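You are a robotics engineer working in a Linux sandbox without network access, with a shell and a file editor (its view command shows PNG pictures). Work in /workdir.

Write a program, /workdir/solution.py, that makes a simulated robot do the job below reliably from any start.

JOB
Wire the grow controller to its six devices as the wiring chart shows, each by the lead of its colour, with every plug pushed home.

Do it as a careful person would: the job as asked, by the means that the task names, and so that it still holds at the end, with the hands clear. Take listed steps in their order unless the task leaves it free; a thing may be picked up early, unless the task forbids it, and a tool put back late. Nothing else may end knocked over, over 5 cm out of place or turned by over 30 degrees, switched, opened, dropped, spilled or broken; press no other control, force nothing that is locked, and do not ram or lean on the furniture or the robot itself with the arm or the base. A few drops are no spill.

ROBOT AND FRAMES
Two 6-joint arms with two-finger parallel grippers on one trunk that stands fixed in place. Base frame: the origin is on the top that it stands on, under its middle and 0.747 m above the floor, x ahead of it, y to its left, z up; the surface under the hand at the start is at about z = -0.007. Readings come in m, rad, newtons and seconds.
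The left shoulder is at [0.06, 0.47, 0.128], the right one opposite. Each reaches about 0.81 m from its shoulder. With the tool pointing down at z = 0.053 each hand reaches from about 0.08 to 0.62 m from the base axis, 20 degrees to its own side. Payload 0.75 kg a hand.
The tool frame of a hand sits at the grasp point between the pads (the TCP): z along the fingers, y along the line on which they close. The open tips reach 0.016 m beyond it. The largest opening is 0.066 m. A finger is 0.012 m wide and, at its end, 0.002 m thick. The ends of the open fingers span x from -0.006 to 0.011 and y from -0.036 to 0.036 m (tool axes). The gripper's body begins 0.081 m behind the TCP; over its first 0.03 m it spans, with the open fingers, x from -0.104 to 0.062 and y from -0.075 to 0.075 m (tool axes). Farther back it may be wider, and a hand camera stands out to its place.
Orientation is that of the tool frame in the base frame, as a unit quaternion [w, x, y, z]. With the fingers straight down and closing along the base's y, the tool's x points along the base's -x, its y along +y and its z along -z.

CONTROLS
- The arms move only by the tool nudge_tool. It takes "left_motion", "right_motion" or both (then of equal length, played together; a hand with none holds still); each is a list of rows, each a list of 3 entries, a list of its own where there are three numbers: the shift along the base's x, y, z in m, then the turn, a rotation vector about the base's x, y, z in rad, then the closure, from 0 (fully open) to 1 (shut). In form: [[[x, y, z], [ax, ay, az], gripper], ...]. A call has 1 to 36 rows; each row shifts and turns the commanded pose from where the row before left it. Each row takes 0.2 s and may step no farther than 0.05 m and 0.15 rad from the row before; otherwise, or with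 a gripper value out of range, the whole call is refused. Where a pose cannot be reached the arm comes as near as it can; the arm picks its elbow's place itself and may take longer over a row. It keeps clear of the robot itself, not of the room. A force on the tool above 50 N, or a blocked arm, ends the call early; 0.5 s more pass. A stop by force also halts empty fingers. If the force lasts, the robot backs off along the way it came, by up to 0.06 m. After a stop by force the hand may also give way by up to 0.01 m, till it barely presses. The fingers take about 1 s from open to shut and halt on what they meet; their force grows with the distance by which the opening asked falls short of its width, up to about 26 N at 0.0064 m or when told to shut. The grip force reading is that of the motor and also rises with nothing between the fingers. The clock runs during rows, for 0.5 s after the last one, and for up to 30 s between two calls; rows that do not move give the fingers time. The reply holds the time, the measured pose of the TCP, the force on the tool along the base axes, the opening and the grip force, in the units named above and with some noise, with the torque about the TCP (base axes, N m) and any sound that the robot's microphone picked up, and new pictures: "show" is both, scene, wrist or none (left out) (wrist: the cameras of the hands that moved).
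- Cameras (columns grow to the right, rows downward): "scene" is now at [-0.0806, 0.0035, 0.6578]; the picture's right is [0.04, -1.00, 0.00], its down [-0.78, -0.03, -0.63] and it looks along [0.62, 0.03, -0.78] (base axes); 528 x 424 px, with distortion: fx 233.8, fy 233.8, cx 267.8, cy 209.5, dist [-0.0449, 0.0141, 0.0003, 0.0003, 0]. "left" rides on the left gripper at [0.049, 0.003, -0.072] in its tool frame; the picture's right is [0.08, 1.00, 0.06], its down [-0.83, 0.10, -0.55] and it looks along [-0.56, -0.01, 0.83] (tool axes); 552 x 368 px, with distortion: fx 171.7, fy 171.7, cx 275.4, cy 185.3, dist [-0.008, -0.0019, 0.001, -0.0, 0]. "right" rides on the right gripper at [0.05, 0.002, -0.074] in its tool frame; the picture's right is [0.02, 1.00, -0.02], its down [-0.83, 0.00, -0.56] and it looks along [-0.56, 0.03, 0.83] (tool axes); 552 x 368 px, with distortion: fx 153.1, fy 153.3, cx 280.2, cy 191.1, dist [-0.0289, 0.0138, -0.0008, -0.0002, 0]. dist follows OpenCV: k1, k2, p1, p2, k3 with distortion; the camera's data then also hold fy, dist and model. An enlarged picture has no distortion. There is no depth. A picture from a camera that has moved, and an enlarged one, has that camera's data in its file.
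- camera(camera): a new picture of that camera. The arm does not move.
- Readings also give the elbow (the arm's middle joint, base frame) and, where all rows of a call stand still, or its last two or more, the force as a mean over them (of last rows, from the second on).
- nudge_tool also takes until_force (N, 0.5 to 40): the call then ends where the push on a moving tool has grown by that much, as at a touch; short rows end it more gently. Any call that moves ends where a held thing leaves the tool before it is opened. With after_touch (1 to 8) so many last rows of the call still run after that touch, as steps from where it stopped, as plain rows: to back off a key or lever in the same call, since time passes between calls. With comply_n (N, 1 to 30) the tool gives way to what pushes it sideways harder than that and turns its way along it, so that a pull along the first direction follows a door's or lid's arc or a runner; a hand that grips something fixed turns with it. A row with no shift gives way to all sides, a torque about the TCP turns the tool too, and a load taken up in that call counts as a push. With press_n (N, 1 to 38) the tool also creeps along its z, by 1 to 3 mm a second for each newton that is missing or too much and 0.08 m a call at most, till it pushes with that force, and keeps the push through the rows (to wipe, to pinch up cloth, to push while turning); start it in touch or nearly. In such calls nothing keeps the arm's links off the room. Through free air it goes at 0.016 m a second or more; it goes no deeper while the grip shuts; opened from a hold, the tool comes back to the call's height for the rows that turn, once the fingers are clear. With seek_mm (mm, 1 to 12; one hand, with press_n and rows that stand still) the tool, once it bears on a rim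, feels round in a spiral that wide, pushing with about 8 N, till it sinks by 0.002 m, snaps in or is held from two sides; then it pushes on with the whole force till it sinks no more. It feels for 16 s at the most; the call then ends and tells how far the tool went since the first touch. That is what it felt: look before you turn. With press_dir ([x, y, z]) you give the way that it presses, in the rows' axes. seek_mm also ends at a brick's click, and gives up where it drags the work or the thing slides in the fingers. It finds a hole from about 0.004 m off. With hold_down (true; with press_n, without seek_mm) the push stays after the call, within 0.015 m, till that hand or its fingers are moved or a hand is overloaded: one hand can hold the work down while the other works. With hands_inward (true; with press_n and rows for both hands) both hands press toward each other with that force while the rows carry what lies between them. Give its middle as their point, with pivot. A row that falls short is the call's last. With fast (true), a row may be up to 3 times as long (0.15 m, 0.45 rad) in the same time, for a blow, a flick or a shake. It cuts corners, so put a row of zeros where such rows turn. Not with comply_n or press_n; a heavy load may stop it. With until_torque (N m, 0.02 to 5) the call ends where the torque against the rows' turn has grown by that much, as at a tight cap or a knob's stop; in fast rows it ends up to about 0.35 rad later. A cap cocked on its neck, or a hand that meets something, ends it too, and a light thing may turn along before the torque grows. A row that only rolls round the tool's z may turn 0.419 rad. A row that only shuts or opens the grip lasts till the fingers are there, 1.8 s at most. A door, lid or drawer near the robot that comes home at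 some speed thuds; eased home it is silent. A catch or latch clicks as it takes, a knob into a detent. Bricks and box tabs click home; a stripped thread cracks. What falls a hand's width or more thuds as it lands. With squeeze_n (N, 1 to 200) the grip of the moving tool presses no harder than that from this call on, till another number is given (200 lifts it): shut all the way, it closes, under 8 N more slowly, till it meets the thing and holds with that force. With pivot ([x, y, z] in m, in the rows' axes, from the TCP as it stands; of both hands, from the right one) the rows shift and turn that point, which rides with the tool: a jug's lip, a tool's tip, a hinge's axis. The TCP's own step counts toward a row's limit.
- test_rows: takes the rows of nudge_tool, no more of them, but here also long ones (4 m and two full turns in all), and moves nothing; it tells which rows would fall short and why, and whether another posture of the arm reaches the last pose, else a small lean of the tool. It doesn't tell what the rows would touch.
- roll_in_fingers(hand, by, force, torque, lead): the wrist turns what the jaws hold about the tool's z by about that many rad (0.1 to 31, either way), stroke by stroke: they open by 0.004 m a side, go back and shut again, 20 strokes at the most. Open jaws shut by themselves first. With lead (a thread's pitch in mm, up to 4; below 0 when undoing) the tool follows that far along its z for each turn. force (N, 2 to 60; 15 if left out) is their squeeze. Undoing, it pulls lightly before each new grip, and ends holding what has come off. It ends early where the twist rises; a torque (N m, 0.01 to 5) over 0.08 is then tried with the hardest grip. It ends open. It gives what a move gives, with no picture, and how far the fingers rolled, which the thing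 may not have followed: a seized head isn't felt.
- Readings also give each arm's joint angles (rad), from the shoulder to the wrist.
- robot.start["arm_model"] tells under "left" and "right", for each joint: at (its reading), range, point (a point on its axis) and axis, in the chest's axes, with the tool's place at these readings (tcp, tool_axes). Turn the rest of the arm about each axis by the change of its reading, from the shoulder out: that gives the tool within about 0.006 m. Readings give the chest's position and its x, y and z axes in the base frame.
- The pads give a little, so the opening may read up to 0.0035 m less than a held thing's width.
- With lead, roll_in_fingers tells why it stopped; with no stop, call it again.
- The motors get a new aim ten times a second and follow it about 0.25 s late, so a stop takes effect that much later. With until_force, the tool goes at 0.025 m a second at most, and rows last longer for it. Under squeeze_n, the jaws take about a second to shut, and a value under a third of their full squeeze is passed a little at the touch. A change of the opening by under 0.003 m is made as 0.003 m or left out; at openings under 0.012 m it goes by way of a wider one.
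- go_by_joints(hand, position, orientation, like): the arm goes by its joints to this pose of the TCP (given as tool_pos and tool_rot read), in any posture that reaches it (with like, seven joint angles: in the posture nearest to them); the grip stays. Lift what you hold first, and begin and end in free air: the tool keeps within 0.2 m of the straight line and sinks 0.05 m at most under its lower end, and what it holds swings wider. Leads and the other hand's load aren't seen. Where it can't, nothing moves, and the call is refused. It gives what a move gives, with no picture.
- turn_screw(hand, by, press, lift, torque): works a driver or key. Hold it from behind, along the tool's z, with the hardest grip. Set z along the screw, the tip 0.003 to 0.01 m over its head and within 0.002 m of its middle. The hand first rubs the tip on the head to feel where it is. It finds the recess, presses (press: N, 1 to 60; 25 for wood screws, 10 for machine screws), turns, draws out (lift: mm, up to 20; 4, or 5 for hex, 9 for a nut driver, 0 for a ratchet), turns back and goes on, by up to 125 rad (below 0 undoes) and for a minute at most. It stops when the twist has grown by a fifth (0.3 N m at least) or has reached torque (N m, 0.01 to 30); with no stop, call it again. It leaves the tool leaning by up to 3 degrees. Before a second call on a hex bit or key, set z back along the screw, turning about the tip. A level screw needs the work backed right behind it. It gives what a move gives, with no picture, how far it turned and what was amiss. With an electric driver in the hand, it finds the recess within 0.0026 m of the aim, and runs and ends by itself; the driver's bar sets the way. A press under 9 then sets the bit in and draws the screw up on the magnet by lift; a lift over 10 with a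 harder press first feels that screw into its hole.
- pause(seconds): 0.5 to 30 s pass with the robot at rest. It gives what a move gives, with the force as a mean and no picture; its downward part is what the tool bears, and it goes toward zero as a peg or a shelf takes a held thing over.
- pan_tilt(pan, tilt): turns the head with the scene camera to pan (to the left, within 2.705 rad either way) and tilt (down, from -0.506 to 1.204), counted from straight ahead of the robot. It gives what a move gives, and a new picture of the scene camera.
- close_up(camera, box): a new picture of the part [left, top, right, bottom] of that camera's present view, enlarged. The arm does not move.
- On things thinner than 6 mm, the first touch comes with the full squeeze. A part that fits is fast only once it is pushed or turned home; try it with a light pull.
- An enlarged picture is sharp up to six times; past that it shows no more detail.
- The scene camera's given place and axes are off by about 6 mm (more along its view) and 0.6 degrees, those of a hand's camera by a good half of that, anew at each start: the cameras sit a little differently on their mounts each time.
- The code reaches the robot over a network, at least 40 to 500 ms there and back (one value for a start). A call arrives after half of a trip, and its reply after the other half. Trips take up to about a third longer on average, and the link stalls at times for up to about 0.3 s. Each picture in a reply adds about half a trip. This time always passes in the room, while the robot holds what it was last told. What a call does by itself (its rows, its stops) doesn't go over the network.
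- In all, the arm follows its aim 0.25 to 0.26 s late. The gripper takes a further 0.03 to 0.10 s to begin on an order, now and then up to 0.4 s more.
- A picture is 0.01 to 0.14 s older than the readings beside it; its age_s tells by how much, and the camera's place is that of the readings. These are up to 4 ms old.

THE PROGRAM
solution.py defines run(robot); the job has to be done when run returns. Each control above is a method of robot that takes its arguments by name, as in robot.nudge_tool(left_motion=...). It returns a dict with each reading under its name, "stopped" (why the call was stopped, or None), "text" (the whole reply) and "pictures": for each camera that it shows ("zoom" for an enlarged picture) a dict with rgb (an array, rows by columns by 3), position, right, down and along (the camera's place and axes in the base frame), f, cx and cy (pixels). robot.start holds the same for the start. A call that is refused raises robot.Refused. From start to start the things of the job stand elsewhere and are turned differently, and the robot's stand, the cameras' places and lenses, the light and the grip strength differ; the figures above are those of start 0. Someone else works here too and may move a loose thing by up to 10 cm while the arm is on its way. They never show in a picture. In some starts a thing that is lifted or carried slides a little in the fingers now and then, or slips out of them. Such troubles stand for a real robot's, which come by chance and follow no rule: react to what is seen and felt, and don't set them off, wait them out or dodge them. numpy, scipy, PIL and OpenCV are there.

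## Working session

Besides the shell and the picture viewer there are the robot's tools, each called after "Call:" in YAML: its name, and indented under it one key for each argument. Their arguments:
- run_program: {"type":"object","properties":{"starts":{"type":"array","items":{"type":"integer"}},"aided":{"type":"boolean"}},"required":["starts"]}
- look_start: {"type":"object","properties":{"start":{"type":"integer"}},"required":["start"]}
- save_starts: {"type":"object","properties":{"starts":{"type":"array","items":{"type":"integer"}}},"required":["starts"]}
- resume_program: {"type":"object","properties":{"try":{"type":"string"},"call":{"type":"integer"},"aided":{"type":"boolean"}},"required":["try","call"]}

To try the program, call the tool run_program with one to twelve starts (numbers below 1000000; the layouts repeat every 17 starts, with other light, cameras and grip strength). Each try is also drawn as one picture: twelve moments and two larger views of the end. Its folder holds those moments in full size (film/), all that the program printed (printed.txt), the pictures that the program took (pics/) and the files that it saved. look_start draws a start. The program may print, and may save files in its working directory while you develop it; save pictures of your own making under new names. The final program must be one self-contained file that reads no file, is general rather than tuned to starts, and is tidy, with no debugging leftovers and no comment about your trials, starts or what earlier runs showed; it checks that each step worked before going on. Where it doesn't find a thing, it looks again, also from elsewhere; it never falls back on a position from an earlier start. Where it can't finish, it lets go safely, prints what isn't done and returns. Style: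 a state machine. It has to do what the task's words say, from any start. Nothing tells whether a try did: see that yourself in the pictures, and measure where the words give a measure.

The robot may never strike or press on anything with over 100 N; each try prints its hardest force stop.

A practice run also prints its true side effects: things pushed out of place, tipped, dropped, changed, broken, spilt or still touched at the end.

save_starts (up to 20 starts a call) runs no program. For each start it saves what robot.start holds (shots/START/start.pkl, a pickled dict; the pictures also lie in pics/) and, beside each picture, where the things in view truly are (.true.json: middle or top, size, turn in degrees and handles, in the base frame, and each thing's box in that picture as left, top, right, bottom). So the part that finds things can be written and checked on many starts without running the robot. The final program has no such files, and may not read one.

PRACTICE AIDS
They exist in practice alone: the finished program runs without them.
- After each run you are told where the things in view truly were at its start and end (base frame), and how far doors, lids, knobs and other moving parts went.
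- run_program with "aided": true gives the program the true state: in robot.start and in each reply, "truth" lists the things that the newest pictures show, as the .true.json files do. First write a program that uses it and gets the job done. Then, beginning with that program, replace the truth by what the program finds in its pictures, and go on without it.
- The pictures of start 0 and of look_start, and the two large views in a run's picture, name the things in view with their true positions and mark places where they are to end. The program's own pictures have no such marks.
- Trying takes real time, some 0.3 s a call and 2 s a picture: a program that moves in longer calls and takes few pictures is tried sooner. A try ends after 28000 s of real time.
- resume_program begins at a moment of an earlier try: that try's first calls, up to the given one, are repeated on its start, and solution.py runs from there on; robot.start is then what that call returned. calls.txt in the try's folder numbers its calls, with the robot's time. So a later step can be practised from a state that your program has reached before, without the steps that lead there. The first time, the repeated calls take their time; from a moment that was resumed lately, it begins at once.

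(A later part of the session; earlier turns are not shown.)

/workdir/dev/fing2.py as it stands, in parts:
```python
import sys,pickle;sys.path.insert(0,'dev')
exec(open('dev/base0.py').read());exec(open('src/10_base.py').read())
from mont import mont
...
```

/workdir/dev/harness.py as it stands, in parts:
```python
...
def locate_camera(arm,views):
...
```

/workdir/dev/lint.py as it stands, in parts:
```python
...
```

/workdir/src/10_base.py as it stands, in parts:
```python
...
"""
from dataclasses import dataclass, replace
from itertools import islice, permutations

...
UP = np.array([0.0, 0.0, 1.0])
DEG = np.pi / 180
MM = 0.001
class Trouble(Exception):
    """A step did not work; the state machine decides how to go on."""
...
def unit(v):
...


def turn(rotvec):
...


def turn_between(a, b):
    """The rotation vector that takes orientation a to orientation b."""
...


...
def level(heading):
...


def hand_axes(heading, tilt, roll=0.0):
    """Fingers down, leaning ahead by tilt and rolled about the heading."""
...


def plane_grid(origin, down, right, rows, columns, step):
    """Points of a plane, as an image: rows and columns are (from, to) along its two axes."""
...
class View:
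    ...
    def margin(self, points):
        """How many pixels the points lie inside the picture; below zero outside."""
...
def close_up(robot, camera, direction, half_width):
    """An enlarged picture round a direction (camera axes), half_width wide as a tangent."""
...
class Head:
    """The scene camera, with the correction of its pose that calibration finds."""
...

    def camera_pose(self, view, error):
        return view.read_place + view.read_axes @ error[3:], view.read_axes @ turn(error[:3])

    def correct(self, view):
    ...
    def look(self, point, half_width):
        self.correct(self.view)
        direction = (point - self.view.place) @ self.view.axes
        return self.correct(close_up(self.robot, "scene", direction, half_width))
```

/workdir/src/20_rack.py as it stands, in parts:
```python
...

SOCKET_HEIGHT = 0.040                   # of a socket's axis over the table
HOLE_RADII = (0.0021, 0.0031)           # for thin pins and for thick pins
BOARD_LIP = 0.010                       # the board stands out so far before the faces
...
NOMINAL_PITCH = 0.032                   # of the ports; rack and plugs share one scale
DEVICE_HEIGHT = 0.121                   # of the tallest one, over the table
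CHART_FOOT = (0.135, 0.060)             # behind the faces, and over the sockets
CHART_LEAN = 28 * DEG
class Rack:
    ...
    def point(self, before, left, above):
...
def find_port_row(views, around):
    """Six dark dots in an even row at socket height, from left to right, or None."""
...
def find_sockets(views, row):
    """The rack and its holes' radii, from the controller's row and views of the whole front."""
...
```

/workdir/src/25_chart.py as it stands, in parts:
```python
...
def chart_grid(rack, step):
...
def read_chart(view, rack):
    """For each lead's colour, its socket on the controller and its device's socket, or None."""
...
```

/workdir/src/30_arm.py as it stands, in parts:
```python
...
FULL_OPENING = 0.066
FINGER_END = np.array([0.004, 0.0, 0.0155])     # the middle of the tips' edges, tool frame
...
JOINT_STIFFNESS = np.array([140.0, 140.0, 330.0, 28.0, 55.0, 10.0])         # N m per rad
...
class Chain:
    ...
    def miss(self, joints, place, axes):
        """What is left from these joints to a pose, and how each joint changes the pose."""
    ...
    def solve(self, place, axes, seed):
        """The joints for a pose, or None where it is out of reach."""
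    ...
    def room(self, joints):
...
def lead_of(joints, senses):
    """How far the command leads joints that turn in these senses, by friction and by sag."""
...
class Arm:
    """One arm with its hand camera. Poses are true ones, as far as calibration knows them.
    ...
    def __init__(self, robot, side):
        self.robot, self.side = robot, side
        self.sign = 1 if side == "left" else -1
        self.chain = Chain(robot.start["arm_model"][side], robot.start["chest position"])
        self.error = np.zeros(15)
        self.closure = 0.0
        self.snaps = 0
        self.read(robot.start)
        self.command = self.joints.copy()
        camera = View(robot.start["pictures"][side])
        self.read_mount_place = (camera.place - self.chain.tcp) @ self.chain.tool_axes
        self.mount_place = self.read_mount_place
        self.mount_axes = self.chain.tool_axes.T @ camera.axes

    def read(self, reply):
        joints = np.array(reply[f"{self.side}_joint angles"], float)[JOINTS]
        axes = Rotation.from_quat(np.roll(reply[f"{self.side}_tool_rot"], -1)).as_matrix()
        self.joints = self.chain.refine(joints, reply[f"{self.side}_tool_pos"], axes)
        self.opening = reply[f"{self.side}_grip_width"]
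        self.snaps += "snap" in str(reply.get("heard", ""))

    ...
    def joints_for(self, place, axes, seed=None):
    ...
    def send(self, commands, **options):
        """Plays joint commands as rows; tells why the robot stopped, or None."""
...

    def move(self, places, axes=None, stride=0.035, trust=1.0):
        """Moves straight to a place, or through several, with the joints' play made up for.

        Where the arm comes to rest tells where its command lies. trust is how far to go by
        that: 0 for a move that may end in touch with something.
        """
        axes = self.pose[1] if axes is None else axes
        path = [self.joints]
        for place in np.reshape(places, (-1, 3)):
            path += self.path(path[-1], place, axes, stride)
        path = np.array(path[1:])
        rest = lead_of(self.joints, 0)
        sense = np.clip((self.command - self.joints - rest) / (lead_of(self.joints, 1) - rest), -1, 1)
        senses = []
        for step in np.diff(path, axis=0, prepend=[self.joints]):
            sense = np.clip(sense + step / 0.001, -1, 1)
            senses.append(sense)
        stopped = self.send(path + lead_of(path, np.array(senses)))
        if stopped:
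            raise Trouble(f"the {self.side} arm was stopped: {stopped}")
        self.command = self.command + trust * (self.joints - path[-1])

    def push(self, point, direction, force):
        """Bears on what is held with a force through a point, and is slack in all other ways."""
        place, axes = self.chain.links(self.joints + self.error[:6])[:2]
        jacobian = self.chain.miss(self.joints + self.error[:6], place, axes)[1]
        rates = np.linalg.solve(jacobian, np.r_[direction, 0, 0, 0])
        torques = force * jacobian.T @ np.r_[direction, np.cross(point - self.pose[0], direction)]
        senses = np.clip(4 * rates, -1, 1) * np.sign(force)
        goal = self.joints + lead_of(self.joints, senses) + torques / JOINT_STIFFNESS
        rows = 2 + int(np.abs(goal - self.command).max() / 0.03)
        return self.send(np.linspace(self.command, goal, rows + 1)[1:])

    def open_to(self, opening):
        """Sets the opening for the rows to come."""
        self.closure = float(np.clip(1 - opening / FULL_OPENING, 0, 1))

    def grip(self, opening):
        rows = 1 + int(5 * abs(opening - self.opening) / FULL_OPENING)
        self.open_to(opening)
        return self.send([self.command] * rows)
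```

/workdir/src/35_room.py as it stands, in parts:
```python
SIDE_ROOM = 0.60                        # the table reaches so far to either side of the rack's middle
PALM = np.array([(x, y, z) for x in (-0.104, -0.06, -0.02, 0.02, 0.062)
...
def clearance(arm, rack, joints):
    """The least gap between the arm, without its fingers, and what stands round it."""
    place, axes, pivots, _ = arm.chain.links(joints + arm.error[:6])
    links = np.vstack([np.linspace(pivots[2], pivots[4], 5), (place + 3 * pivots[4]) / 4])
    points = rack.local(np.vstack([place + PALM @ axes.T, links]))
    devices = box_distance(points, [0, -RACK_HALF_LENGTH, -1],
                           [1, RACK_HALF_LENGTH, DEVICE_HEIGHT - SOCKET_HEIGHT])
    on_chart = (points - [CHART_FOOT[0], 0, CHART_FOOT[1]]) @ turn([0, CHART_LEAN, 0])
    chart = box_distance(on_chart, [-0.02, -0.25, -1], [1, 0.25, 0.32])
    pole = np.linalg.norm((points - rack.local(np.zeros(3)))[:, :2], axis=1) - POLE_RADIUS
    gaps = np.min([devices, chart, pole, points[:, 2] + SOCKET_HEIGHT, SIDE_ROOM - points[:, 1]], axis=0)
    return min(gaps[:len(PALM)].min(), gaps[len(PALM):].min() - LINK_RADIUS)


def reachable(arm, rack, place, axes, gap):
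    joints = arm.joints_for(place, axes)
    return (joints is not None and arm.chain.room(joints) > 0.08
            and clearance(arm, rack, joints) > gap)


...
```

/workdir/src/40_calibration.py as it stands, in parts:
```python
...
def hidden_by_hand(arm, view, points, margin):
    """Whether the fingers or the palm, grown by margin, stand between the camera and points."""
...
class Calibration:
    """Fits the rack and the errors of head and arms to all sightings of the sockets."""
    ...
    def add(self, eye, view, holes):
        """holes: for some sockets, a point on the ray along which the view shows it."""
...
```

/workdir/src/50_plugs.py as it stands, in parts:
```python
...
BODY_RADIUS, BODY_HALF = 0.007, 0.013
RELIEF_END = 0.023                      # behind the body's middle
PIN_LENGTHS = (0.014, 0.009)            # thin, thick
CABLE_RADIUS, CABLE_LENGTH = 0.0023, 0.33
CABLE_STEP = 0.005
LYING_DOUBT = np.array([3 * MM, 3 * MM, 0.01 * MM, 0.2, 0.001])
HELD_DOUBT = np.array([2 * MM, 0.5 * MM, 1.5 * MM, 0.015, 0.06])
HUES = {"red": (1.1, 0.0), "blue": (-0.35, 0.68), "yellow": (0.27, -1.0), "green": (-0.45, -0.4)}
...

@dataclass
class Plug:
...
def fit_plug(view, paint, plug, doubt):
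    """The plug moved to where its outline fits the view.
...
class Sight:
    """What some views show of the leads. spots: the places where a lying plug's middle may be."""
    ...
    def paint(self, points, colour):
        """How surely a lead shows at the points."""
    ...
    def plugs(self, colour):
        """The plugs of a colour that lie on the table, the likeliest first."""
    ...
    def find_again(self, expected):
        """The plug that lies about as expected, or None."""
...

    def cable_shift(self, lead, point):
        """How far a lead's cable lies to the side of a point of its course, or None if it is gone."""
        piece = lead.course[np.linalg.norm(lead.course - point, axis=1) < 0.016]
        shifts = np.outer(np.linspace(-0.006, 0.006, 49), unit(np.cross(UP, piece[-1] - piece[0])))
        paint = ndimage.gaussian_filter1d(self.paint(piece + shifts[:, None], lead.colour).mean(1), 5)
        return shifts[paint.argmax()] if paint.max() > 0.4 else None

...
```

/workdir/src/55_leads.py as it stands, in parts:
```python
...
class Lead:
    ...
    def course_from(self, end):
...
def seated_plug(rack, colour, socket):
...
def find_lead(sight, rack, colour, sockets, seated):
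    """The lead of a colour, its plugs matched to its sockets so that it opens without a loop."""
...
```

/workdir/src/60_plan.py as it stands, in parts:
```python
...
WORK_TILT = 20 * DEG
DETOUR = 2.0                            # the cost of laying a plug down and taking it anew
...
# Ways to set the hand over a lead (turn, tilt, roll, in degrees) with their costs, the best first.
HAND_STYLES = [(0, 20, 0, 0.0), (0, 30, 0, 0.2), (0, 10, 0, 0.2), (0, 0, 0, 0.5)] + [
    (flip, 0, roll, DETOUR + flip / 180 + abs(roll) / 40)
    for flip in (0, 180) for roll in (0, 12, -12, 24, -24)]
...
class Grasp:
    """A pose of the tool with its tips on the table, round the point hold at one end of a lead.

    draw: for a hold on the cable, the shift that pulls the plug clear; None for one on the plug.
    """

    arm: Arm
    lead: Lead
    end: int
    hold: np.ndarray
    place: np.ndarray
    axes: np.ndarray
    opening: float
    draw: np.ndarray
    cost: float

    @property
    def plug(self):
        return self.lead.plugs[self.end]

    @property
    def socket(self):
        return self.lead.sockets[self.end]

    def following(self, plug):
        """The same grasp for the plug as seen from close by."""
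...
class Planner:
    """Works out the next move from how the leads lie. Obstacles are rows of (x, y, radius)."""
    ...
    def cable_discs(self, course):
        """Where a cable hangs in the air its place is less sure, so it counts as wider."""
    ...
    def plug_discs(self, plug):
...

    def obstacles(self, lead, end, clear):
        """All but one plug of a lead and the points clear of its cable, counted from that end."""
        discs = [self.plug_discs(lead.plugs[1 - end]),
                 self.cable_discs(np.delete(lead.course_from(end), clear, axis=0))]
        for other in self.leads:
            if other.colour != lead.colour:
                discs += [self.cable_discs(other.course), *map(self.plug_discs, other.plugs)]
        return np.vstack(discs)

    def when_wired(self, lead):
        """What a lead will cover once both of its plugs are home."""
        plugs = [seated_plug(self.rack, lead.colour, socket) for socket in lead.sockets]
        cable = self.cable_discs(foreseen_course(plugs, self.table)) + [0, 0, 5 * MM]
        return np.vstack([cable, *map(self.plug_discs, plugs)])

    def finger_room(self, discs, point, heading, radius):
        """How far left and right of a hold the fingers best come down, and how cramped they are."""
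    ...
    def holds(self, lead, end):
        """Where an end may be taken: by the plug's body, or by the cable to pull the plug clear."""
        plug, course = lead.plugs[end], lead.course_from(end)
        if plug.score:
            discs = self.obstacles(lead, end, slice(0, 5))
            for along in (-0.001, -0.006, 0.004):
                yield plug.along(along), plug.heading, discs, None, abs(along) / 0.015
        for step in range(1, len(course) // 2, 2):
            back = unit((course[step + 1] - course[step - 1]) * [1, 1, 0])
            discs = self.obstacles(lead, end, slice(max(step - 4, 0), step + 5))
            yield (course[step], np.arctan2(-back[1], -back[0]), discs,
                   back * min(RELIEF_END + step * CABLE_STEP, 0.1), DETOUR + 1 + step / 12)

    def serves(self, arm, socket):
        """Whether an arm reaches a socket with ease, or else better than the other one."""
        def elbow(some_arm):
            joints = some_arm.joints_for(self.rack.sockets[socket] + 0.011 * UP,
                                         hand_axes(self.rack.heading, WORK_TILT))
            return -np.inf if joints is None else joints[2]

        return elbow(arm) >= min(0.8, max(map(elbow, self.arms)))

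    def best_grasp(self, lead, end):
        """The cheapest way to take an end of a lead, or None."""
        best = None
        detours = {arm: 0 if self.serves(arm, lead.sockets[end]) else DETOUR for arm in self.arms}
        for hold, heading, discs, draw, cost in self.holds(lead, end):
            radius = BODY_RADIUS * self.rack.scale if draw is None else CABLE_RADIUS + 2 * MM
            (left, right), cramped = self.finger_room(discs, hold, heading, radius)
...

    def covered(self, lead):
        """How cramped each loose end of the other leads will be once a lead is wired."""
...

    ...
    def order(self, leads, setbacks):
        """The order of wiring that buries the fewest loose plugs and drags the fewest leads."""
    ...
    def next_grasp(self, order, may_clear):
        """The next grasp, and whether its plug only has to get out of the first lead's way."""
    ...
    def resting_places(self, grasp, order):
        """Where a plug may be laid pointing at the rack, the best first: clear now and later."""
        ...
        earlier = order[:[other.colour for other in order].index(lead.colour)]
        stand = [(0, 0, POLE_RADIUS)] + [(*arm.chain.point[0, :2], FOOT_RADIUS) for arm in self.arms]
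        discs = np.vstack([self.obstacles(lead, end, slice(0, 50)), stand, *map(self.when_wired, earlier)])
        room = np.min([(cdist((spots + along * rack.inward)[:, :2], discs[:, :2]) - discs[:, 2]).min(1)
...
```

```bash
cd /workdir && mkdir -p old && cp -r src old/src_019 && python - <<'E'
import re
def sub(f,a,b,n=1):
    s=open('src/'+f).read();assert s.count(a)>=1,(f,a);open('src/'+f,'w').write(s.replace(a,b,n))
def between(f,a,b,new):
    s=open('src/'+f).read();i=s.index(a);j=s.index(b,i) if b else len(s);open('src/'+f,'w').write(s[:i]+new+s[j:])
sub('10_base.py','from dataclasses','from collections import Counter\nfrom dataclasses')
sub('10_base.py','import islice, permutations','import islice, permutations, product')
sub('10_base.py','''        return self.correct(close_up(self.robot, "scene", direction, half_width))
''','''        return self.correct(close_up(self.robot, "scene", direction, half_width))

    def cover(self, points):
        """The closest view that holds all the points."""
        self.correct(self.view)
        local = (np.array(points) - self.view.place) @ self.view.axes
        low, high = np.percentile(local / local[:, 2:], (0, 100), axis=0)
        rows, columns = self.view.rgb.shape[:2]
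        half_width = ((high - low) * [1, columns / rows, 0]).max() / 2
        return self.correct(close_up(self.robot, "scene", (low + high) / 2, half_width))
''')
sub('20_rack.py','SOCKET_HEIGHT = 0.040 ','SOCKET_HEIGHT = 0.037 ')
between('20_rack.py','DEVICE_HEIGHT =','CHART_FOOT','')
# ---- arm
sub('30_arm.py','self.snaps = 0','self.heard = Counter()')
sub('30_arm.py','''self.snaps += "snap" in str(reply.get("heard", ""))''','''self.heard.update({sound: str(reply.get("heard")).count(sound) for sound in ("snap", "pop")})''')
sub('30_arm.py','''    def camera_pose(self, view, error):''','''    def within_reach(self, place, axes):
        """The place itself, or else one that it can reach a little nearer and lower."""
        homeward = unit((self.chain.point[0] - place) * [1, 1, 0])
        for back, down in sorted(product(range(13), range(3)), key=lambda step: step[0] + 3 * step[1]):
            nearer = place + 0.01 * (back * homeward - down * UP)
            joints = self.joints_for(nearer, axes)
            if joints is not None and self.chain.room(joints) > 0.03:
                return nearer
        return place

    def camera_pose(self, view, error):''')
sub('30_arm.py','''        path = [self.joints]
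        for place in np.reshape(places, (-1, 3)):
''','''        *way, goal = np.reshape(places, (-1, 3))
        path = [self.joints]
        for place in [*(self.within_reach(place, axes) for place in way), goal]:
''')
sub('30_arm.py','def move(self, places, axes=None, stride','def move(self, places, axes, stride')
sub('30_arm.py','''        axes = self.pose[1] if axes is None else axes
''','')
between('30_arm.py','    def push(','    def open_to','''    def move_near(self, places, axes, **options):
        """Moves through places in free air, as near to them as it can."""
        self.move([*places[:-1], self.within_reach(places[-1], axes)], axes, **options)

    def push(self, point, direction, force, axes):
        """Bears on what is held with a force through a point, and turns about that point to axes.

        Sideways the arm is slack. Tells why the robot stopped, or None.
        """
        true_joints = self.joints + self.error[:6]
        jacobian = self.chain.miss(true_joints, *self.chain.links(true_joints)[:2])[1]
        lever, twist = point - self.pose[0], turn_between(self.pose[1], axes)
        swing = np.linalg.solve(jacobian, np.r_[np.cross(lever, twist), twist])
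        rates = np.linalg.solve(jacobian, np.r_[direction, 0, 0, 0]) * np.sign(force)
        torques = force * jacobian.T @ np.r_[direction, np.cross(lever, direction)]
        strained = self.joints + swing + torques / JOINT_STIFFNESS
        turning, bearing = (strained + lead_of(self.joints, np.clip(senses, -1, 1))
                            for senses in (swing / 0.002 + 2 * rates, 4 * rates))
        rows = 1 + int(np.abs(turning - self.command).max() / 0.025)
        return self.send([*np.linspace(self.command, turning, rows + 1)[1:], bearing])

''')
between('30_arm.py','    def grip(',None,'''    def grip(self, opening):
        rows = 2 + int(5 * abs(opening - self.opening) / FULL_OPENING)
        self.open_to(opening)
        if self.send([self.command] * rows):
            self.send([self.command] * rows)


''')
between('35_room.py','SIDE_ROOM','def reachable','''SIDE_ROOM = 0.60                        # the table reaches so far to the left of the rack's middle
CONTROLLER_SIZE = (0.106, 0.037)        # half its width, and its height over the sockets
DEVICE_SIZES = [(0.036, height) for height in (0.028, 0.093, 0.03, 0.06, 0.068, 0.033)]
LINK_RADIUS = 0.04
POLE_RADIUS, FOOT_RADIUS = 0.055, 0.16  # of the head's pole and of an arm's foot
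HAND = MM * np.array([                  # fingers, their rail, the camera and the motor's box
    *product((-11, 20), (-20, 20), (-16,)), *product((-25, 30), (-32, 0, 32), (-48,)),
    *product((-20, 24), range(-75, 76, 25), (-75, -100)), *product((65,), (-10, 10), (-74, -95)),
    *product((-104, -60), (-28, 0, 28), (-97,)), *product((-114,), (-28, 0, 28), (-122, -140))])


def box_distance(points, low, high):
    beyond = np.maximum(low - points, points - high)
    return np.linalg.norm(np.maximum(beyond, 0), axis=-1) + np.minimum(beyond.max(-1), 0)


def clearance(arm, rack, joints):
    """The least gap between the arm, without its fingertips, and what stands round it."""
    place, axes, pivots, _ = arm.chain.links(joints + arm.error[:6])
    links = np.vstack([np.linspace(pivots[2], pivots[4], 5), (place + 3 * pivots[4]) / 4])
    points = rack.local(np.vstack([place + HAND @ axes.T, links]))
    middles = [0.0, *rack.local(rack.sockets[6:])[:, 1]]
    boxes = [box_distance(points, [0, middle - half, -1], [1, middle + half, height])
             for middle, (half, height) in zip(middles, [CONTROLLER_SIZE, *DEVICE_SIZES])]
    on_chart = (points - [CHART_FOOT[0], 0, CHART_FOOT[1]]) @ turn([0, CHART_LEAN, 0])
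    chart = box_distance(on_chart, [-0.02, -0.25, -1], [1, 0.25, 0.32])
    pole = np.linalg.norm((points - rack.local(np.zeros(3)))[:, :2], axis=1) - POLE_RADIUS
    gaps = np.min([*boxes, chart, pole, points[:, 2] + SOCKET_HEIGHT, SIDE_ROOM - points[:, 1]], axis=0)
    return min(gaps[:len(HAND)].min(), gaps[len(HAND):].min() - LINK_RADIUS)


''')
# ---- plugs
sub('50_plugs.py','HELD_DOUBT = np.array([2 * MM, 0.5 * MM, 1.5 * MM, 0.015, 0.06])','''HELD_DOUBT = np.array([1.5 * MM, 0.3 * MM, 0.5 * MM, 0.015, 0.04])
SLIPPED_DOUBT = np.array([5 * MM, 0.7 * MM, 3 * MM, 0.05, 0.2])
SEATED_DOUBT = np.array([3 * MM, 0.3 * MM, 0.1 * MM, 0.01, 0.01])''')
sub('50_plugs.py','''    def cable_shift(''','''    def stand_out(self, seated):
        """How far a plug stands out from where it is when seated, or None if it is not there."""
        if self.paint(np.linspace(seated.along(0.005), seated.along(-0.03), 20), seated.colour).mean() < 0.5:
            return None
        view, maps, _ = max(self.parts, key=lambda part: part[0].margin(seated.middle))
        plug = fit_plug(view, maps[seated.colour], seated, SEATED_DOUBT)
        return (seated.middle - plug.middle) @ seated.axis if plug.score > 0.45 else None

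    def cable_shift(''')
# ---- planner
between('60_plan.py','HAND_STYLES =','@dataclass','''HAND_STYLES = [(0, 20, 0, 0.0), (0, 30, 0, 0.2), (0, 15, 0, 0.3)] + [
    (flip, 0, roll, 0.4 + flip / 180 + abs(roll) / 40)
    for flip in (0, 180) for roll in (0, 12, -12, 24, -24)]


''')
sub('60_plan.py','''None for one on the plug.
''','''None for one on the plug.
    direct: whether the plug can go into its socket as it is then held.
''')
sub('60_plan.py','''    cost: float

''','''    cost: float
    direct: bool = False

''')
between('60_plan.py','    def obstacles(','    def when_wired','''    def other_leads(self, lead):
        discs = [[(0, 0, POLE_RADIUS)]]
        for other in self.leads:
            if other.colour != lead.colour:
                discs += [self.cable_discs(other.course), *map(self.plug_discs, other.plugs)]
        return np.vstack(discs)

    def obstacles(self, lead, end, clear):
        """All but one plug of a lead and the points clear of its cable, counted from that end."""
        return np.vstack([self.other_leads(lead), self.plug_discs(lead.plugs[1 - end]),
                          self.cable_discs(np.delete(lead.course_from(end), clear, axis=0))])

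''')
between('60_plan.py','        for step in range(1, len(course) // 2, 2):','    def serves','''        others = self.other_leads(lead)
        for step in range(1, len(course) // 2, 2):
            back = unit((course[step + 1] - course[step - 1]) * [1, 1, 0])
            draw = back * min(RELIEF_END + step * CABLE_STEP, 0.1)
            track = np.linspace(course[step], course[step] + draw, 20)
            ploughs = (cdist(track[:, :2], others[:, :2]) - others[:, 2]).min() < 4 * MM
            discs = self.obstacles(lead, end, slice(max(step - 4, 0), step + 5))
            yield (course[step], np.arctan2(-back[1], -back[0]), discs, draw,
                   DETOUR + 1 + step / 12 + 4 * ploughs)

''')
between('60_plan.py','    def best_grasp(','    def covered','''    def is_direct(self, grasp):
        there = grasp.following(seated_plug(self.rack, grasp.lead.colour, grasp.socket))
        return (there.axes[:, 2] @ self.rack.inward > 0.2 and self.serves(grasp.arm, grasp.socket)
                and reachable(grasp.arm, self.rack, there.place, there.axes, MM))

    def best_grasp(self, lead, end):
        """The cheapest way to take an end of a lead, or None."""
        best = None
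        for hold, heading, discs, draw, cost in self.holds(lead, end):
            radius = BODY_RADIUS * self.rack.scale if draw is None else CABLE_RADIUS + 2 * MM
            (left, right), cramped = self.finger_room(discs, hold, heading, radius)
            cost += cramped + sum(2 * np.exp(-np.linalg.norm(hold - failed) / 0.012)
                                  for failed in self.failed_holds)
            between = hold + level(heading + np.pi / 2) * (left - right) / 2
            for arm, (flip, tilt, roll, style_cost) in product(self.arms, HAND_STYLES):
                if best and cost + style_cost >= best.cost:
                    continue
                axes = hand_axes(heading + flip * DEG, tilt * DEG, roll * DEG)
                corner = np.abs(axes[2, :2]) @ [0.005, (left + right) / 2 + 0.002]
                depth = (hold[2] - corner - self.table) / -axes[2, 2]
                place = between + axes @ (depth * UP - FINGER_END)
                places = [place] if draw is None else [place, place + draw]
                if corner > radius - (1.5 if draw is None else 2.5) * MM or not all(
                        reachable(arm, self.rack, spot, axes, 0.005) for spot in places):
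                    continue
                grasp = Grasp(arm, lead, end, hold, place, axes, left + right, draw, cost + style_cost)
                if draw is None:
                    grasp.direct = self.is_direct(grasp)
                    grasp.cost += 0 if grasp.direct else DETOUR
                if best is None or grasp.cost < best.cost:
                    best = grasp
        return best

    def grasp_in_socket(self, lead, socket, stand_out):
        """The grasp for a plug that is in its socket but not home."""
        end, axes = lead.sockets.index(socket), hand_axes(self.rack.heading, WORK_TILT)
        arm, plug = next(arm for arm in self.arms if self.serves(arm, socket)), lead.plugs[end]
        place = plug.along(-0.003) + axes @ (0.8 * BODY_RADIUS * UP - FINGER_END)
        grasp = Grasp(arm, lead, end, plug.middle, place, axes, 2 * BODY_RADIUS + 0.01, None, 0.0, True)
        return grasp.following(replace(plug, middle=plug.middle - stand_out * plug.axis))

''')
sub('60_plan.py','stand = [(0, 0, POLE_RADIUS)] + [(*arm','feet = [(*arm')
sub('60_plan.py','slice(0, 50)), stand,','slice(0, 50)), feet,')
E
cat > src/70_job.py <<'E'
# ---------------------------------------------------------------- the job

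HEAD_TILT = 0.92
TRAVEL_HEIGHT = 0.1                     # of the empty tool over the sockets
CARRY_HEIGHT = 0.045                    # of the tool with a plug
HOVER_HEIGHT = 0.05                     # over a grasp, for the last look
PLUG_GRIP, CABLE_GRIP = 0.0055, 0.003   # openings that hold a plug firmly and a cable lightly
SURE_SCORE = 0.62                       # from which on what looks like a plug is one
MAX_SETBACKS = 12                       # for one lead
MAX_TROUBLES = 40
MAX_STEPS = 800
AIMS = np.array([(0, 0), (0, 0), (0, 1.4), (0, -1.4), (1.4, 0), (-1.4, 0), (0, 2.8), (0, -2.8)]) * MM

# The state that takes over where one has not worked.
FALLBACKS = {"survey": "survey", "calibrate": "survey", "choose": "choose", "approach": "choose",
             "draw": "let_go", "pick": "put_back", "regrip": "let_go", "carry": "lay_down",
             "enter": "back_off", "press_home": "back_off", "back_off": "let_go",
             "lay_down": "put_back", "put_back": "let_go", "let_go": "shake_off",
             "shake_off": "choose"}


def straight(*forces):
    """Pushes on a plug, each a force and the plug's lean in pitch and yaw."""
    return [(force, (0, 0)) for force in forces]


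def rocking(force, degrees):
    return [(force, degrees * DEG * np.array(way)) for way in ((0, 1), (0, -1), (1, 0), (-1, 0))]


class Job:
    """The state machine: each state is a method that returns the name of the next one."""

    def __init__(self, robot):
        self.head = Head(robot)
        self.arms = [Arm(robot, "left"), Arm(robot, "right")]
        self.calibration = self.wiring = None
        self.plugged = {}               # for each socket with a plug in it, how far that stands out
        self.home = set()               # the sockets whose plugs have snapped home
        self.troubles, self.setbacks, self.clearings = Counter(), Counter(), Counter()
        self.touches, self.failed_holds = [], []
        self.planner = self.order = self.grasp = self.held = None
        self.only_clearing = False

    @property
    def rack(self):
        return self.calibration.rack

    @property
    def arm(self):
        return self.grasp.arm

    @property
    def colour(self):
        return self.grasp.lead.colour

    @property
    def table(self):
        return np.median(self.touches or [self.rack.centre[2] - SOCKET_HEIGHT])

    def above(self, place, height):
        """A place over another, at least so high over the sockets and well before the rack."""
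        inward, left, up = self.rack.local(place)
        return self.rack.point(max(-inward, 0.06), left, max(up, height))

    def park(self, arm):
        """Takes the hand up and aside, out of the head's view and the other arm's way."""
        (place, axes), spot = arm.pose, np.array([0.30, arm.sign * 0.37, 0.28])
        if self.calibration and self.rack.local(place)[2] < TRAVEL_HEIGHT - 0.03:
            arm.move_near([place + 0.03 * UP, self.above(place, TRAVEL_HEIGHT)], axes, stride=0.025)
        if np.linalg.norm(place - spot) > 0.04:
            arm.move(spot, hand_axes(0, 0))

    # ---- finding the rack

    def survey(self):
        for arm in self.arms:
            self.park(arm)
        for pan in np.roll((0.0, 0.15, -0.15), self.troubles["calibrate"]):
            self.head.aim(float(pan), HEAD_TILT)
            if self.find_rack(turn(UP * pan) @ [0.38, 0.0, SOCKET_HEIGHT - 0.003]):
                return "calibrate"
        raise Trouble("the sockets or the chart were not found")

    def find_rack(self, around):
        head = self.head
        row = find_port_row([head.look(around + [0, y, 0], 0.25) for y in (0.09, -0.09)], around)
        if row is None:
            return False
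        along = unit(row[0] - row[-1])
        views = [head.look(row.mean(0) + left * along, 0.2) for left in (0.25, 0.0, -0.25)]
        found = find_sockets(views, row)
        if found is None:
            return False
        self.calibration = Calibration(head, self.arms, *found)
        for view in views:
            self.calibration.sight(head, view, 2 * MM)
        chart = head.look(chart_grid(self.rack, 0.01).mean((0, 1)), 0.45)
        self.wiring = read_chart(chart, self.rack)
        return self.wiring is not None

    def calibrate(self):
        for arm in self.arms:
            self.sight_fingers(arm)
            self.sight_controller(arm)
            self.sight_sockets(arm)
            if self.calibration.solve() > 3:
                raise Trouble(f"the {arm.side} arm's calibration does not fit")
            self.park(arm)
        return "choose"

    def viewpoint(self, arm, left, heading, low):
        """A pose from which the hand's camera shows the sockets round a point of the front."""
        axes = hand_axes(self.rack.heading + heading, WORK_TILT if low else 30 * DEG)
        if low:
            return self.rack.point(0.06, left, 0.03), axes
        sight = 0.24 * unit(np.array([-0.2, 0.0, 1.0]))
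        return self.rack.point(0, left, 0) - axes @ (arm.mount_place + sight), axes

    def sight_fingers(self, arm):
        arm.move_near([self.rack.point(0.14, arm.sign * 0.15, 0.09)], hand_axes(self.rack.heading, 0))
        views = []
        for opening in (0.02, 0.045):
            arm.grip(opening)
            views.append(arm.look(arm.pose[0], 0.5))
        arm.open_to(FULL_OPENING)
        locate_camera(arm, views)

    def sight_controller(self, arm):
        """Finds the controller's row anywhere in the hand's view, and then its holes closely."""
        calibration = self.calibration
        for left in (0.02, 0.06, -0.03):
            place, axes = self.viewpoint(arm, arm.sign * left, 0, low=False)
            arm.move_near([place], axes)
            view = arm.look(self.rack.centre, 0.65)
            row = find_port_row([view], self.rack.centre)
            if row is not None:
                calibration.add(arm, view, dict(enumerate(row)))
                calibration.solve()
                calibration.sightings.pop()
                calibration.sight(arm, arm.correct(view), 4 * MM)
                return
        raise Trouble(f"the {arm.side} camera does not find the controller")

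    def sight_sockets(self, arm):
        for left, heading, low in ((0.08, 0.7, False), (0.08, -0.7, False), (0.2, 0.0, False),
                                   (0.29, 0.0, True), (0.12, 0.0, True), (0.0, 0.0, True)):
            pose = self.viewpoint(arm, arm.sign * left, arm.sign * heading, low)
            if reachable(arm, self.rack, *pose, gap=0.015):
                arm.move(*pose)
                view = arm.look(self.rack.point(0, arm.sign * left, 0), 0.7)
                self.calibration.sight(arm, view, 8 * MM)
                self.calibration.solve()

    # ---- seeing how things stand

    def spots(self):
        """The places on the table where a lying plug's middle may be."""
        rack = self.rack
        origin = np.r_[rack.centre[:2], self.table + BODY_RADIUS * rack.scale]
        return plane_grid(origin, -rack.inward, rack.left, (BOARD_LIP + BODY_RADIUS, 0.42),
                          (-0.56, 0.56), 2 * MM).reshape(-1, 3)

    def look_over_table(self):
        for arm in self.arms:
            self.park(arm)
        tiles = [((-0.035, 0.17), (left - 0.165, left + 0.165)) for left in (0.31, 0, -0.31)]
        tiles += [((0.2, 0.38), (left - 0.24, left + 0.24)) for left in (0.23, -0.23)]
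        views = [self.head.cover([self.rack.point(*corner, -SOCKET_HEIGHT) for corner in product(*tile)])
                 for tile in tiles]
        return Sight(views, self.spots(), self.rack.scale)

    def look_from_hand(self, arm, point, half_width, radius=0.1):
        view, spots = arm.look(point, half_width), self.spots()
        spots = spots[np.linalg.norm((spots - point)[:, :2], axis=1) < radius]
        sight = Sight([view], spots[~hidden_by_hand(arm, view, spots, 2 * MM)], self.rack.scale)
        if not sight.parts:
            raise Trouble(f"the {arm.side} camera does not show the table")
        return sight

    def search_views(self):
        """What the hands' cameras show from high over the table, one part after another."""
        for left, arm in product((0.13, 0.33), self.arms):
            middle = self.rack.point(0.15, arm.sign * left, -SOCKET_HEIGHT)
            arm.move_near([middle + 0.18 * UP], hand_axes(self.rack.heading, 0))
            sight = self.look_from_hand(arm, middle, 1.0, 0.3)
            self.park(arm)
            yield sight

    def find_leads(self, overview):
        """The leads as they lie. Where the head is not sure of one, the hands look for it."""
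        leads = {}
        for sight in chain([overview], self.search_views()):
            for colour in self.wiring.keys() - leads.keys():
                lead = find_lead(sight, self.rack, colour, self.wiring[colour], self.plugged)
                if lead and max(plug.score for plug in lead.plugs) > SURE_SCORE - 0.02 * self.setbacks[colour]:
                    leads[colour] = lead
            missing = [colour for colour in self.wiring
                       if colour not in leads and self.setbacks[colour] < MAX_SETBACKS]
            if not missing:
                return [leads[colour] for colour in self.wiring if colour in leads]
        self.setbacks.update(dict.fromkeys(missing, MAX_SETBACKS // 3))
        raise Trouble(f"the {missing[0]} lead was not found")

    def inspect(self, sight):
        """Notes the plugs that have left their sockets or come loose in them."""
        shifts = {}
        for colour, sockets in self.wiring.items():
            for socket in self.plugged.keys() & sockets:
                before = self.plugged.pop(socket)
                now = sight.stand_out(seated_plug(self.rack, colour, socket))
                shifts[socket] = np.inf if now is None else now - before
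                if now is not None:
                    self.plugged[socket] = now
        pops = sum(arm.heard.pop("pop", 0) for arm in self.arms)
        for rank, socket in enumerate(sorted(self.home, key=shifts.get, reverse=True)):
            if rank < pops or shifts[socket] > 1.8 * MM:
                self.home.remove(socket)

    def choose(self):
        """Sees how all leads lie, and plans the next grasp."""
        self.grasp = None
        sight = self.look_over_table()
        self.inspect(sight)
        leads = self.find_leads(sight)
        self.planner = Planner(self.arms, self.rack, sight, leads, self.failed_holds)
        to_do = [lead for lead in leads
                 if not self.home.issuperset(lead.sockets) and self.setbacks[lead.colour] < MAX_SETBACKS]
        if not to_do:
            return None
        self.order = self.planner.order(to_do, self.setbacks)
        lead = self.order[0]
        for socket in (self.plugged.keys() - self.home) & set(lead.sockets):
            self.grasp = self.planner.grasp_in_socket(lead, socket, self.plugged[socket])
            return "regrip"
        self.grasp, self.only_clearing = self.planner.next_grasp(self.order, self.clearings[lead.colour] < 4)
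        if self.grasp is None:
            self.setbacks[lead.colour] += 3
            raise Trouble(f"the {lead.colour} lead is out of reach")
        self.clearings[lead.colour] += self.only_clearing
        return "approach"

    # ---- taking a lead

    def approach(self):
        """Looks at the lead from close by, as it may have been moved, and sets the grasp right."""
        grasp, arm = self.grasp, self.arm
        arm.open_to(0.04)
        hover = grasp.place + HOVER_HEIGHT * UP
        arm.move_near([self.above(hover, TRAVEL_HEIGHT), hover], grasp.axes)
        sight = self.look_from_hand(arm, grasp.hold, 0.7)
        if grasp.draw is None:
            plug = sight.find_again(grasp.plug)
            if plug is not None:
                self.grasp = grasp.following(plug)
                return "pick"
        else:
            shift = sight.cable_shift(grasp.lead, grasp.hold)
            if shift is not None:
                self.grasp = replace(grasp, place=grasp.place + shift)
                return "draw"
        raise Trouble(f"the {self.colour} lead is not where it was seen")

    def set_fingers_down(self):
        """Lowers the open fingers round the lead; tells the height at which they met the table."""
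        grasp, arm = self.grasp, self.arm
        arm.open_to(grasp.opening)
        arm.move_near([grasp.place + 0.035 * UP], grasp.axes, stride=0.01)
        arm.move(grasp.place + 0.017 * UP, grasp.axes, stride=0.005)
        arm.move(grasp.place - 2 * MM * UP, grasp.axes, stride=0.005, trust=0)
        return self.table + arm.pose[0][2] - grasp.place[2]

    def draw(self):
        """Pulls a plug by its cable to where the fingers can get at it."""
        self.set_fingers_down()
        self.arm.grip(CABLE_GRIP)
        start = self.arm.pose[0] + 8 * MM * UP
        self.arm.move_near([start, start + self.grasp.draw], self.grasp.axes, stride=0.012)
        self.setbacks[self.colour] += 1
        self.failed_holds.append(self.grasp.hold)
        return "let_go"

    @property
    def holds_plug(self):
        return -3.5 * MM < self.arm.opening - 2 * BODY_RADIUS * self.rack.scale < -0.7 * MM

    def take_hold(self):
        plug, arm = self.grasp.plug, self.arm
        arm.grip(PLUG_GRIP)
        if not self.holds_plug:
            arm.grip(PLUG_GRIP)
        if not self.holds_plug:
            raise Trouble(f"the fingers did not get the {self.colour} plug alone")
        place, axes = arm.pose
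        self.held = self.taken = replace(plug, middle=(plug.middle - place) @ axes * [1, 0, 1],
                                         axis=unit(plug.axis @ axes * [1, 0, 1]))

    def pick(self):
        touch = self.set_fingers_down()
        self.take_hold()
        self.touches.append(touch)
        place = self.arm.pose[0]
        self.arm.move_near([place + 0.03 * UP, self.above(place, CARRY_HEIGHT)], self.grasp.axes, stride=0.02)
        return "carry" if self.grasp.direct and not self.only_clearing else "lay_down"

    def regrip(self):
        """Takes hold of a plug that is in its socket but not home."""
        grasp, arm = self.grasp, self.arm
        self.setbacks[self.colour] += 1
        arm.open_to(grasp.opening)
        hover = grasp.place - 0.03 * grasp.axes[:, 2]
        arm.move_near([self.above(hover, TRAVEL_HEIGHT), hover], grasp.axes)
        arm.move(grasp.place, grasp.axes, stride=0.005, trust=0)
        self.take_hold()
        return "press_home"

    # ---- plugging in

    def see_held(self):
        """Measures how the plug sits in the fingers, and checks that it has not slipped."""
        arm, (place, axes) = self.arm, self.arm.pose
        if not self.holds_plug:
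            raise Trouble(f"the {self.colour} plug has slipped")
        view, maps, _ = self.look_from_hand(arm, place + axes @ self.taken.middle, 0.42).parts[0]
        place, axes = arm.pose
        fit = partial(fit_plug, view, maps[self.colour])
        expected = replace(self.taken, middle=place + axes @ self.taken.middle, axis=axes @ self.taken.axis)
        near, far = fit(expected, HELD_DOUBT), fit(fit(expected, SLIPPED_DOUBT), HELD_DOUBT)
        plug = far if far.score > near.score + 0.12 else near
        self.held = replace(plug, middle=(plug.middle - place) @ axes, axis=plug.axis @ axes)
        if plug is far:
            raise Trouble(f"the {self.colour} plug has slid in the fingers")
        return view

    @property
    def pin_length(self):
        return PIN_LENGTHS[HOLE_RADII.index(self.calibration.radii[self.grasp.socket])] * self.rack.scale

    def tip_in_hand(self):
        return self.held.along(BODY_HALF) + self.pin_length * self.held.axis

    def tip(self):
        place, axes = self.arm.pose
        return place + axes @ self.tip_in_hand()

    def tip_from_socket(self):
        """Where the plug's tip is: inward of, left of and above its socket's mouth."""
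        return (self.tip() - self.rack.sockets[self.grasp.socket]) @ self.rack.axes

    def level_hold(self):
        """The hand's axes that hold the plug level and point it at the rack."""
        x, y, z = self.held.axis
        return hand_axes(self.rack.heading - y, np.arctan2(z, -x))

    def move_tip(self, offsets, **options):
        """Takes the plug's tip through places (inward, left, up) of its socket."""
        axes = self.level_hold()
        places = self.rack.sockets[self.grasp.socket] + np.array(offsets) @ self.rack.axes.T
        self.arm.move(places - axes @ self.tip_in_hand(), axes, **options)

    def carry(self):
        self.move_tip([(-0.035, 0, 0.03)], stride=0.025)
        self.see_held()
        self.move_tip([(-0.028, 0, 0), (-0.014, 0, 0)], stride=0.007)
        self.calibration.sight(self.arm, self.see_held(), 4 * MM, [self.grasp.socket])
        self.calibration.solve()
        return "enter"

    def push(self, force, lean=(0, 0)):
        axes = turn(self.rack.axes @ [0, *lean]) @ self.level_hold() if force else self.arm.pose[1]
        pin_middle = self.tip() - self.pin_length / 3 * self.rack.inward
        return self.arm.push(pin_middle, self.rack.inward, force, axes)

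    def push_until(self, pushes, done):
        """Goes through pushes till the pin's depth is done, or a snap is heard; tells whether."""
        limit = np.inf
        for force, lean in pushes:
            if self.arm.heard["snap"]:
                return True
            if self.push(np.clip(force, -limit, limit), lean):
                limit = min(limit, abs(force)) - 2
            if done(self.tip_from_socket()[0]):
                return True
        return self.arm.heard["snap"] > 0

    def enter(self):
        """Runs the pin into the socket's mouth, trying round it if it stays on the rim."""
        def inside(depth):
            return depth > 4 * MM

        for aim in AIMS:
            for trust in (1.0, 0.5, 0.5):
                self.move_tip([(-0.016, *aim), (-0.004, *aim)], stride=0.003, trust=trust)
                if np.linalg.norm(self.tip_from_socket()[1:] - aim) < 0.7 * MM:
                    break
            self.move_tip([(-0.012, *aim), (0.003, *aim)], stride=0.003, trust=0)
            if (self.push_until(straight(3, 6, 8), inside) or self.tip_from_socket()[0] > 2 * MM
                    and self.push_until(rocking(8, 2), inside)):
                self.plugged[self.grasp.socket] = 1.5 * MM
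                return "press_home"
            blocked = self.tip_from_socket()[0] < -2 * MM
            self.push(0)
            if blocked:
                break
        raise Trouble(f"the {self.colour} plug does not find its socket")

    def press_home(self):
        """Pushes ever harder, rocking the plug in case it binds, till it snaps in."""
        pushes = (straight(8, 10, 12, 14) + rocking(14, 2) + straight(17) + rocking(17, 4)
                  + straight(20, 23, 26))
        self.push_until(pushes, lambda depth: depth > self.pin_length + 5 * MM)
        self.push(0)
        if not self.arm.heard.pop("snap", 0):
            raise Trouble(f"the {self.colour} plug does not go home")
        self.plugged[self.grasp.socket] = 1.5 * MM
        self.home.add(self.grasp.socket)
        return "let_go"

    def back_off(self):
        """Draws the plug out of the socket's mouth."""
        pulls = straight(-4, -8) + rocking(-8, 2) + rocking(-13, 4)
        free = self.push_until(pulls, lambda depth: depth < 0)
        self.push(0)
        self.arm.heard.pop("pop", 0)
        if self.arm.heard["snap"]:
            return "press_home"
        if not free:
            raise Trouble(f"the {self.colour} plug sticks in its socket")
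        self.plugged.pop(self.grasp.socket, None)
        place, axes = self.arm.pose
        self.arm.move_near([place - 0.02 * self.rack.inward], axes, stride=0.01)
        return "lay_down"

    # ---- putting down

    def lower_onto(self, place, axes):
        over = [self.above(spot, CARRY_HEIGHT) for spot in (self.arm.pose[0], place)]
        self.arm.move_near([*over, place + 0.015 * UP], axes, stride=0.02)
        self.arm.move(place, axes, stride=0.005, trust=0)
        return "let_go"

    def lay_down(self):
        """Lays the plug on a clear patch, pointing at the rack, where it can be taken later."""
        for spot in self.planner.resting_places(self.grasp, self.order)[:1500]:
            there = self.grasp.following(replace(self.grasp.plug, middle=spot, axis=self.rack.inward))
            if reachable(self.arm, self.rack, there.place, there.axes, 0.01):
                return self.lower_onto(there.place, there.axes)
        raise Trouble(f"there is no room to lay the {self.colour} plug down")

    def put_back(self):
        return self.lower_onto(self.grasp.place + 2 * MM * UP, self.grasp.axes)

    def let_go(self):
        self.held = None
        self.arm.grip(max(self.arm.opening + 0.01, 0.02))
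        self.park(self.arm)
        return "choose"

    def shake_off(self):
        """Gives way to a cable that has caught on the fingers, and opens them wide."""
        place, axes = self.arm.pose
        slack = min(0.03, place[2] - self.table - 0.03)
        self.arm.move_near([place - slack * UP], axes, stride=0.01, trust=0)
        self.arm.grip(0.045)
        return "choose"

    # ---- troubles and the end

    def recover(self, state):
        """Counts a setback, and tells the state that goes on after one that has not worked."""
        self.troubles[state] += 1
        if self.grasp is None:
            return FALLBACKS[state] if self.troubles[state] < MAX_TROUBLES // 8 else None
        self.setbacks[self.colour] += 1
        self.failed_holds.append(self.grasp.hold)
        needs_plug = FALLBACKS[state] in ("back_off", "lay_down", "put_back")
        if needs_plug and not (self.held and self.arm.opening > PLUG_GRIP + MM):
            return "let_go"
        return FALLBACKS[state]

    def report(self):
        if self.wiring is None:
            print("Not done: no lead is plugged in")
        for colour, sockets in (self.wiring or {}).items():
            for socket, where in zip(sockets, ("the controller", "its device")):
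                if socket not in self.home:
                    print(f"Not done: the {colour} lead is not home in {where}")


def run(robot):
    job, state, steps = Job(robot), "survey", 0
    while state and not (state == "choose" and steps > MAX_STEPS):
        steps += 1
        try:
            state = getattr(job, state)()
        except (Trouble, robot.Refused) as trouble:
            print(trouble)
            state = job.recover(state)
    job.report()
E
sed -i 's/^from itertools import islice/from functools import partial\nfrom itertools import chain, islice/' src/10_base.py; dev/build.sh; python dev/lint.py; python - <<'E'
import pickle
L=pickle.load(open('/workdir/runs/019_start43/log.pkl','rb'))
print([e['r'].get('heard') for e in L if e['tag']=='call' and e['r'].get('heard')][:3])
E
```

```text
1794 solution.py
undefined set() | self.? set() | unused {'survey', 'let_go', 'carry', 'regrip', 'back_off', 'pick', 'choose', 'shake_off', 'approach', 'enter', 'calibrate', 'lay_down', 'put_back', 'press_home'} | long 2
['snap', 'snap', 'snap']
```

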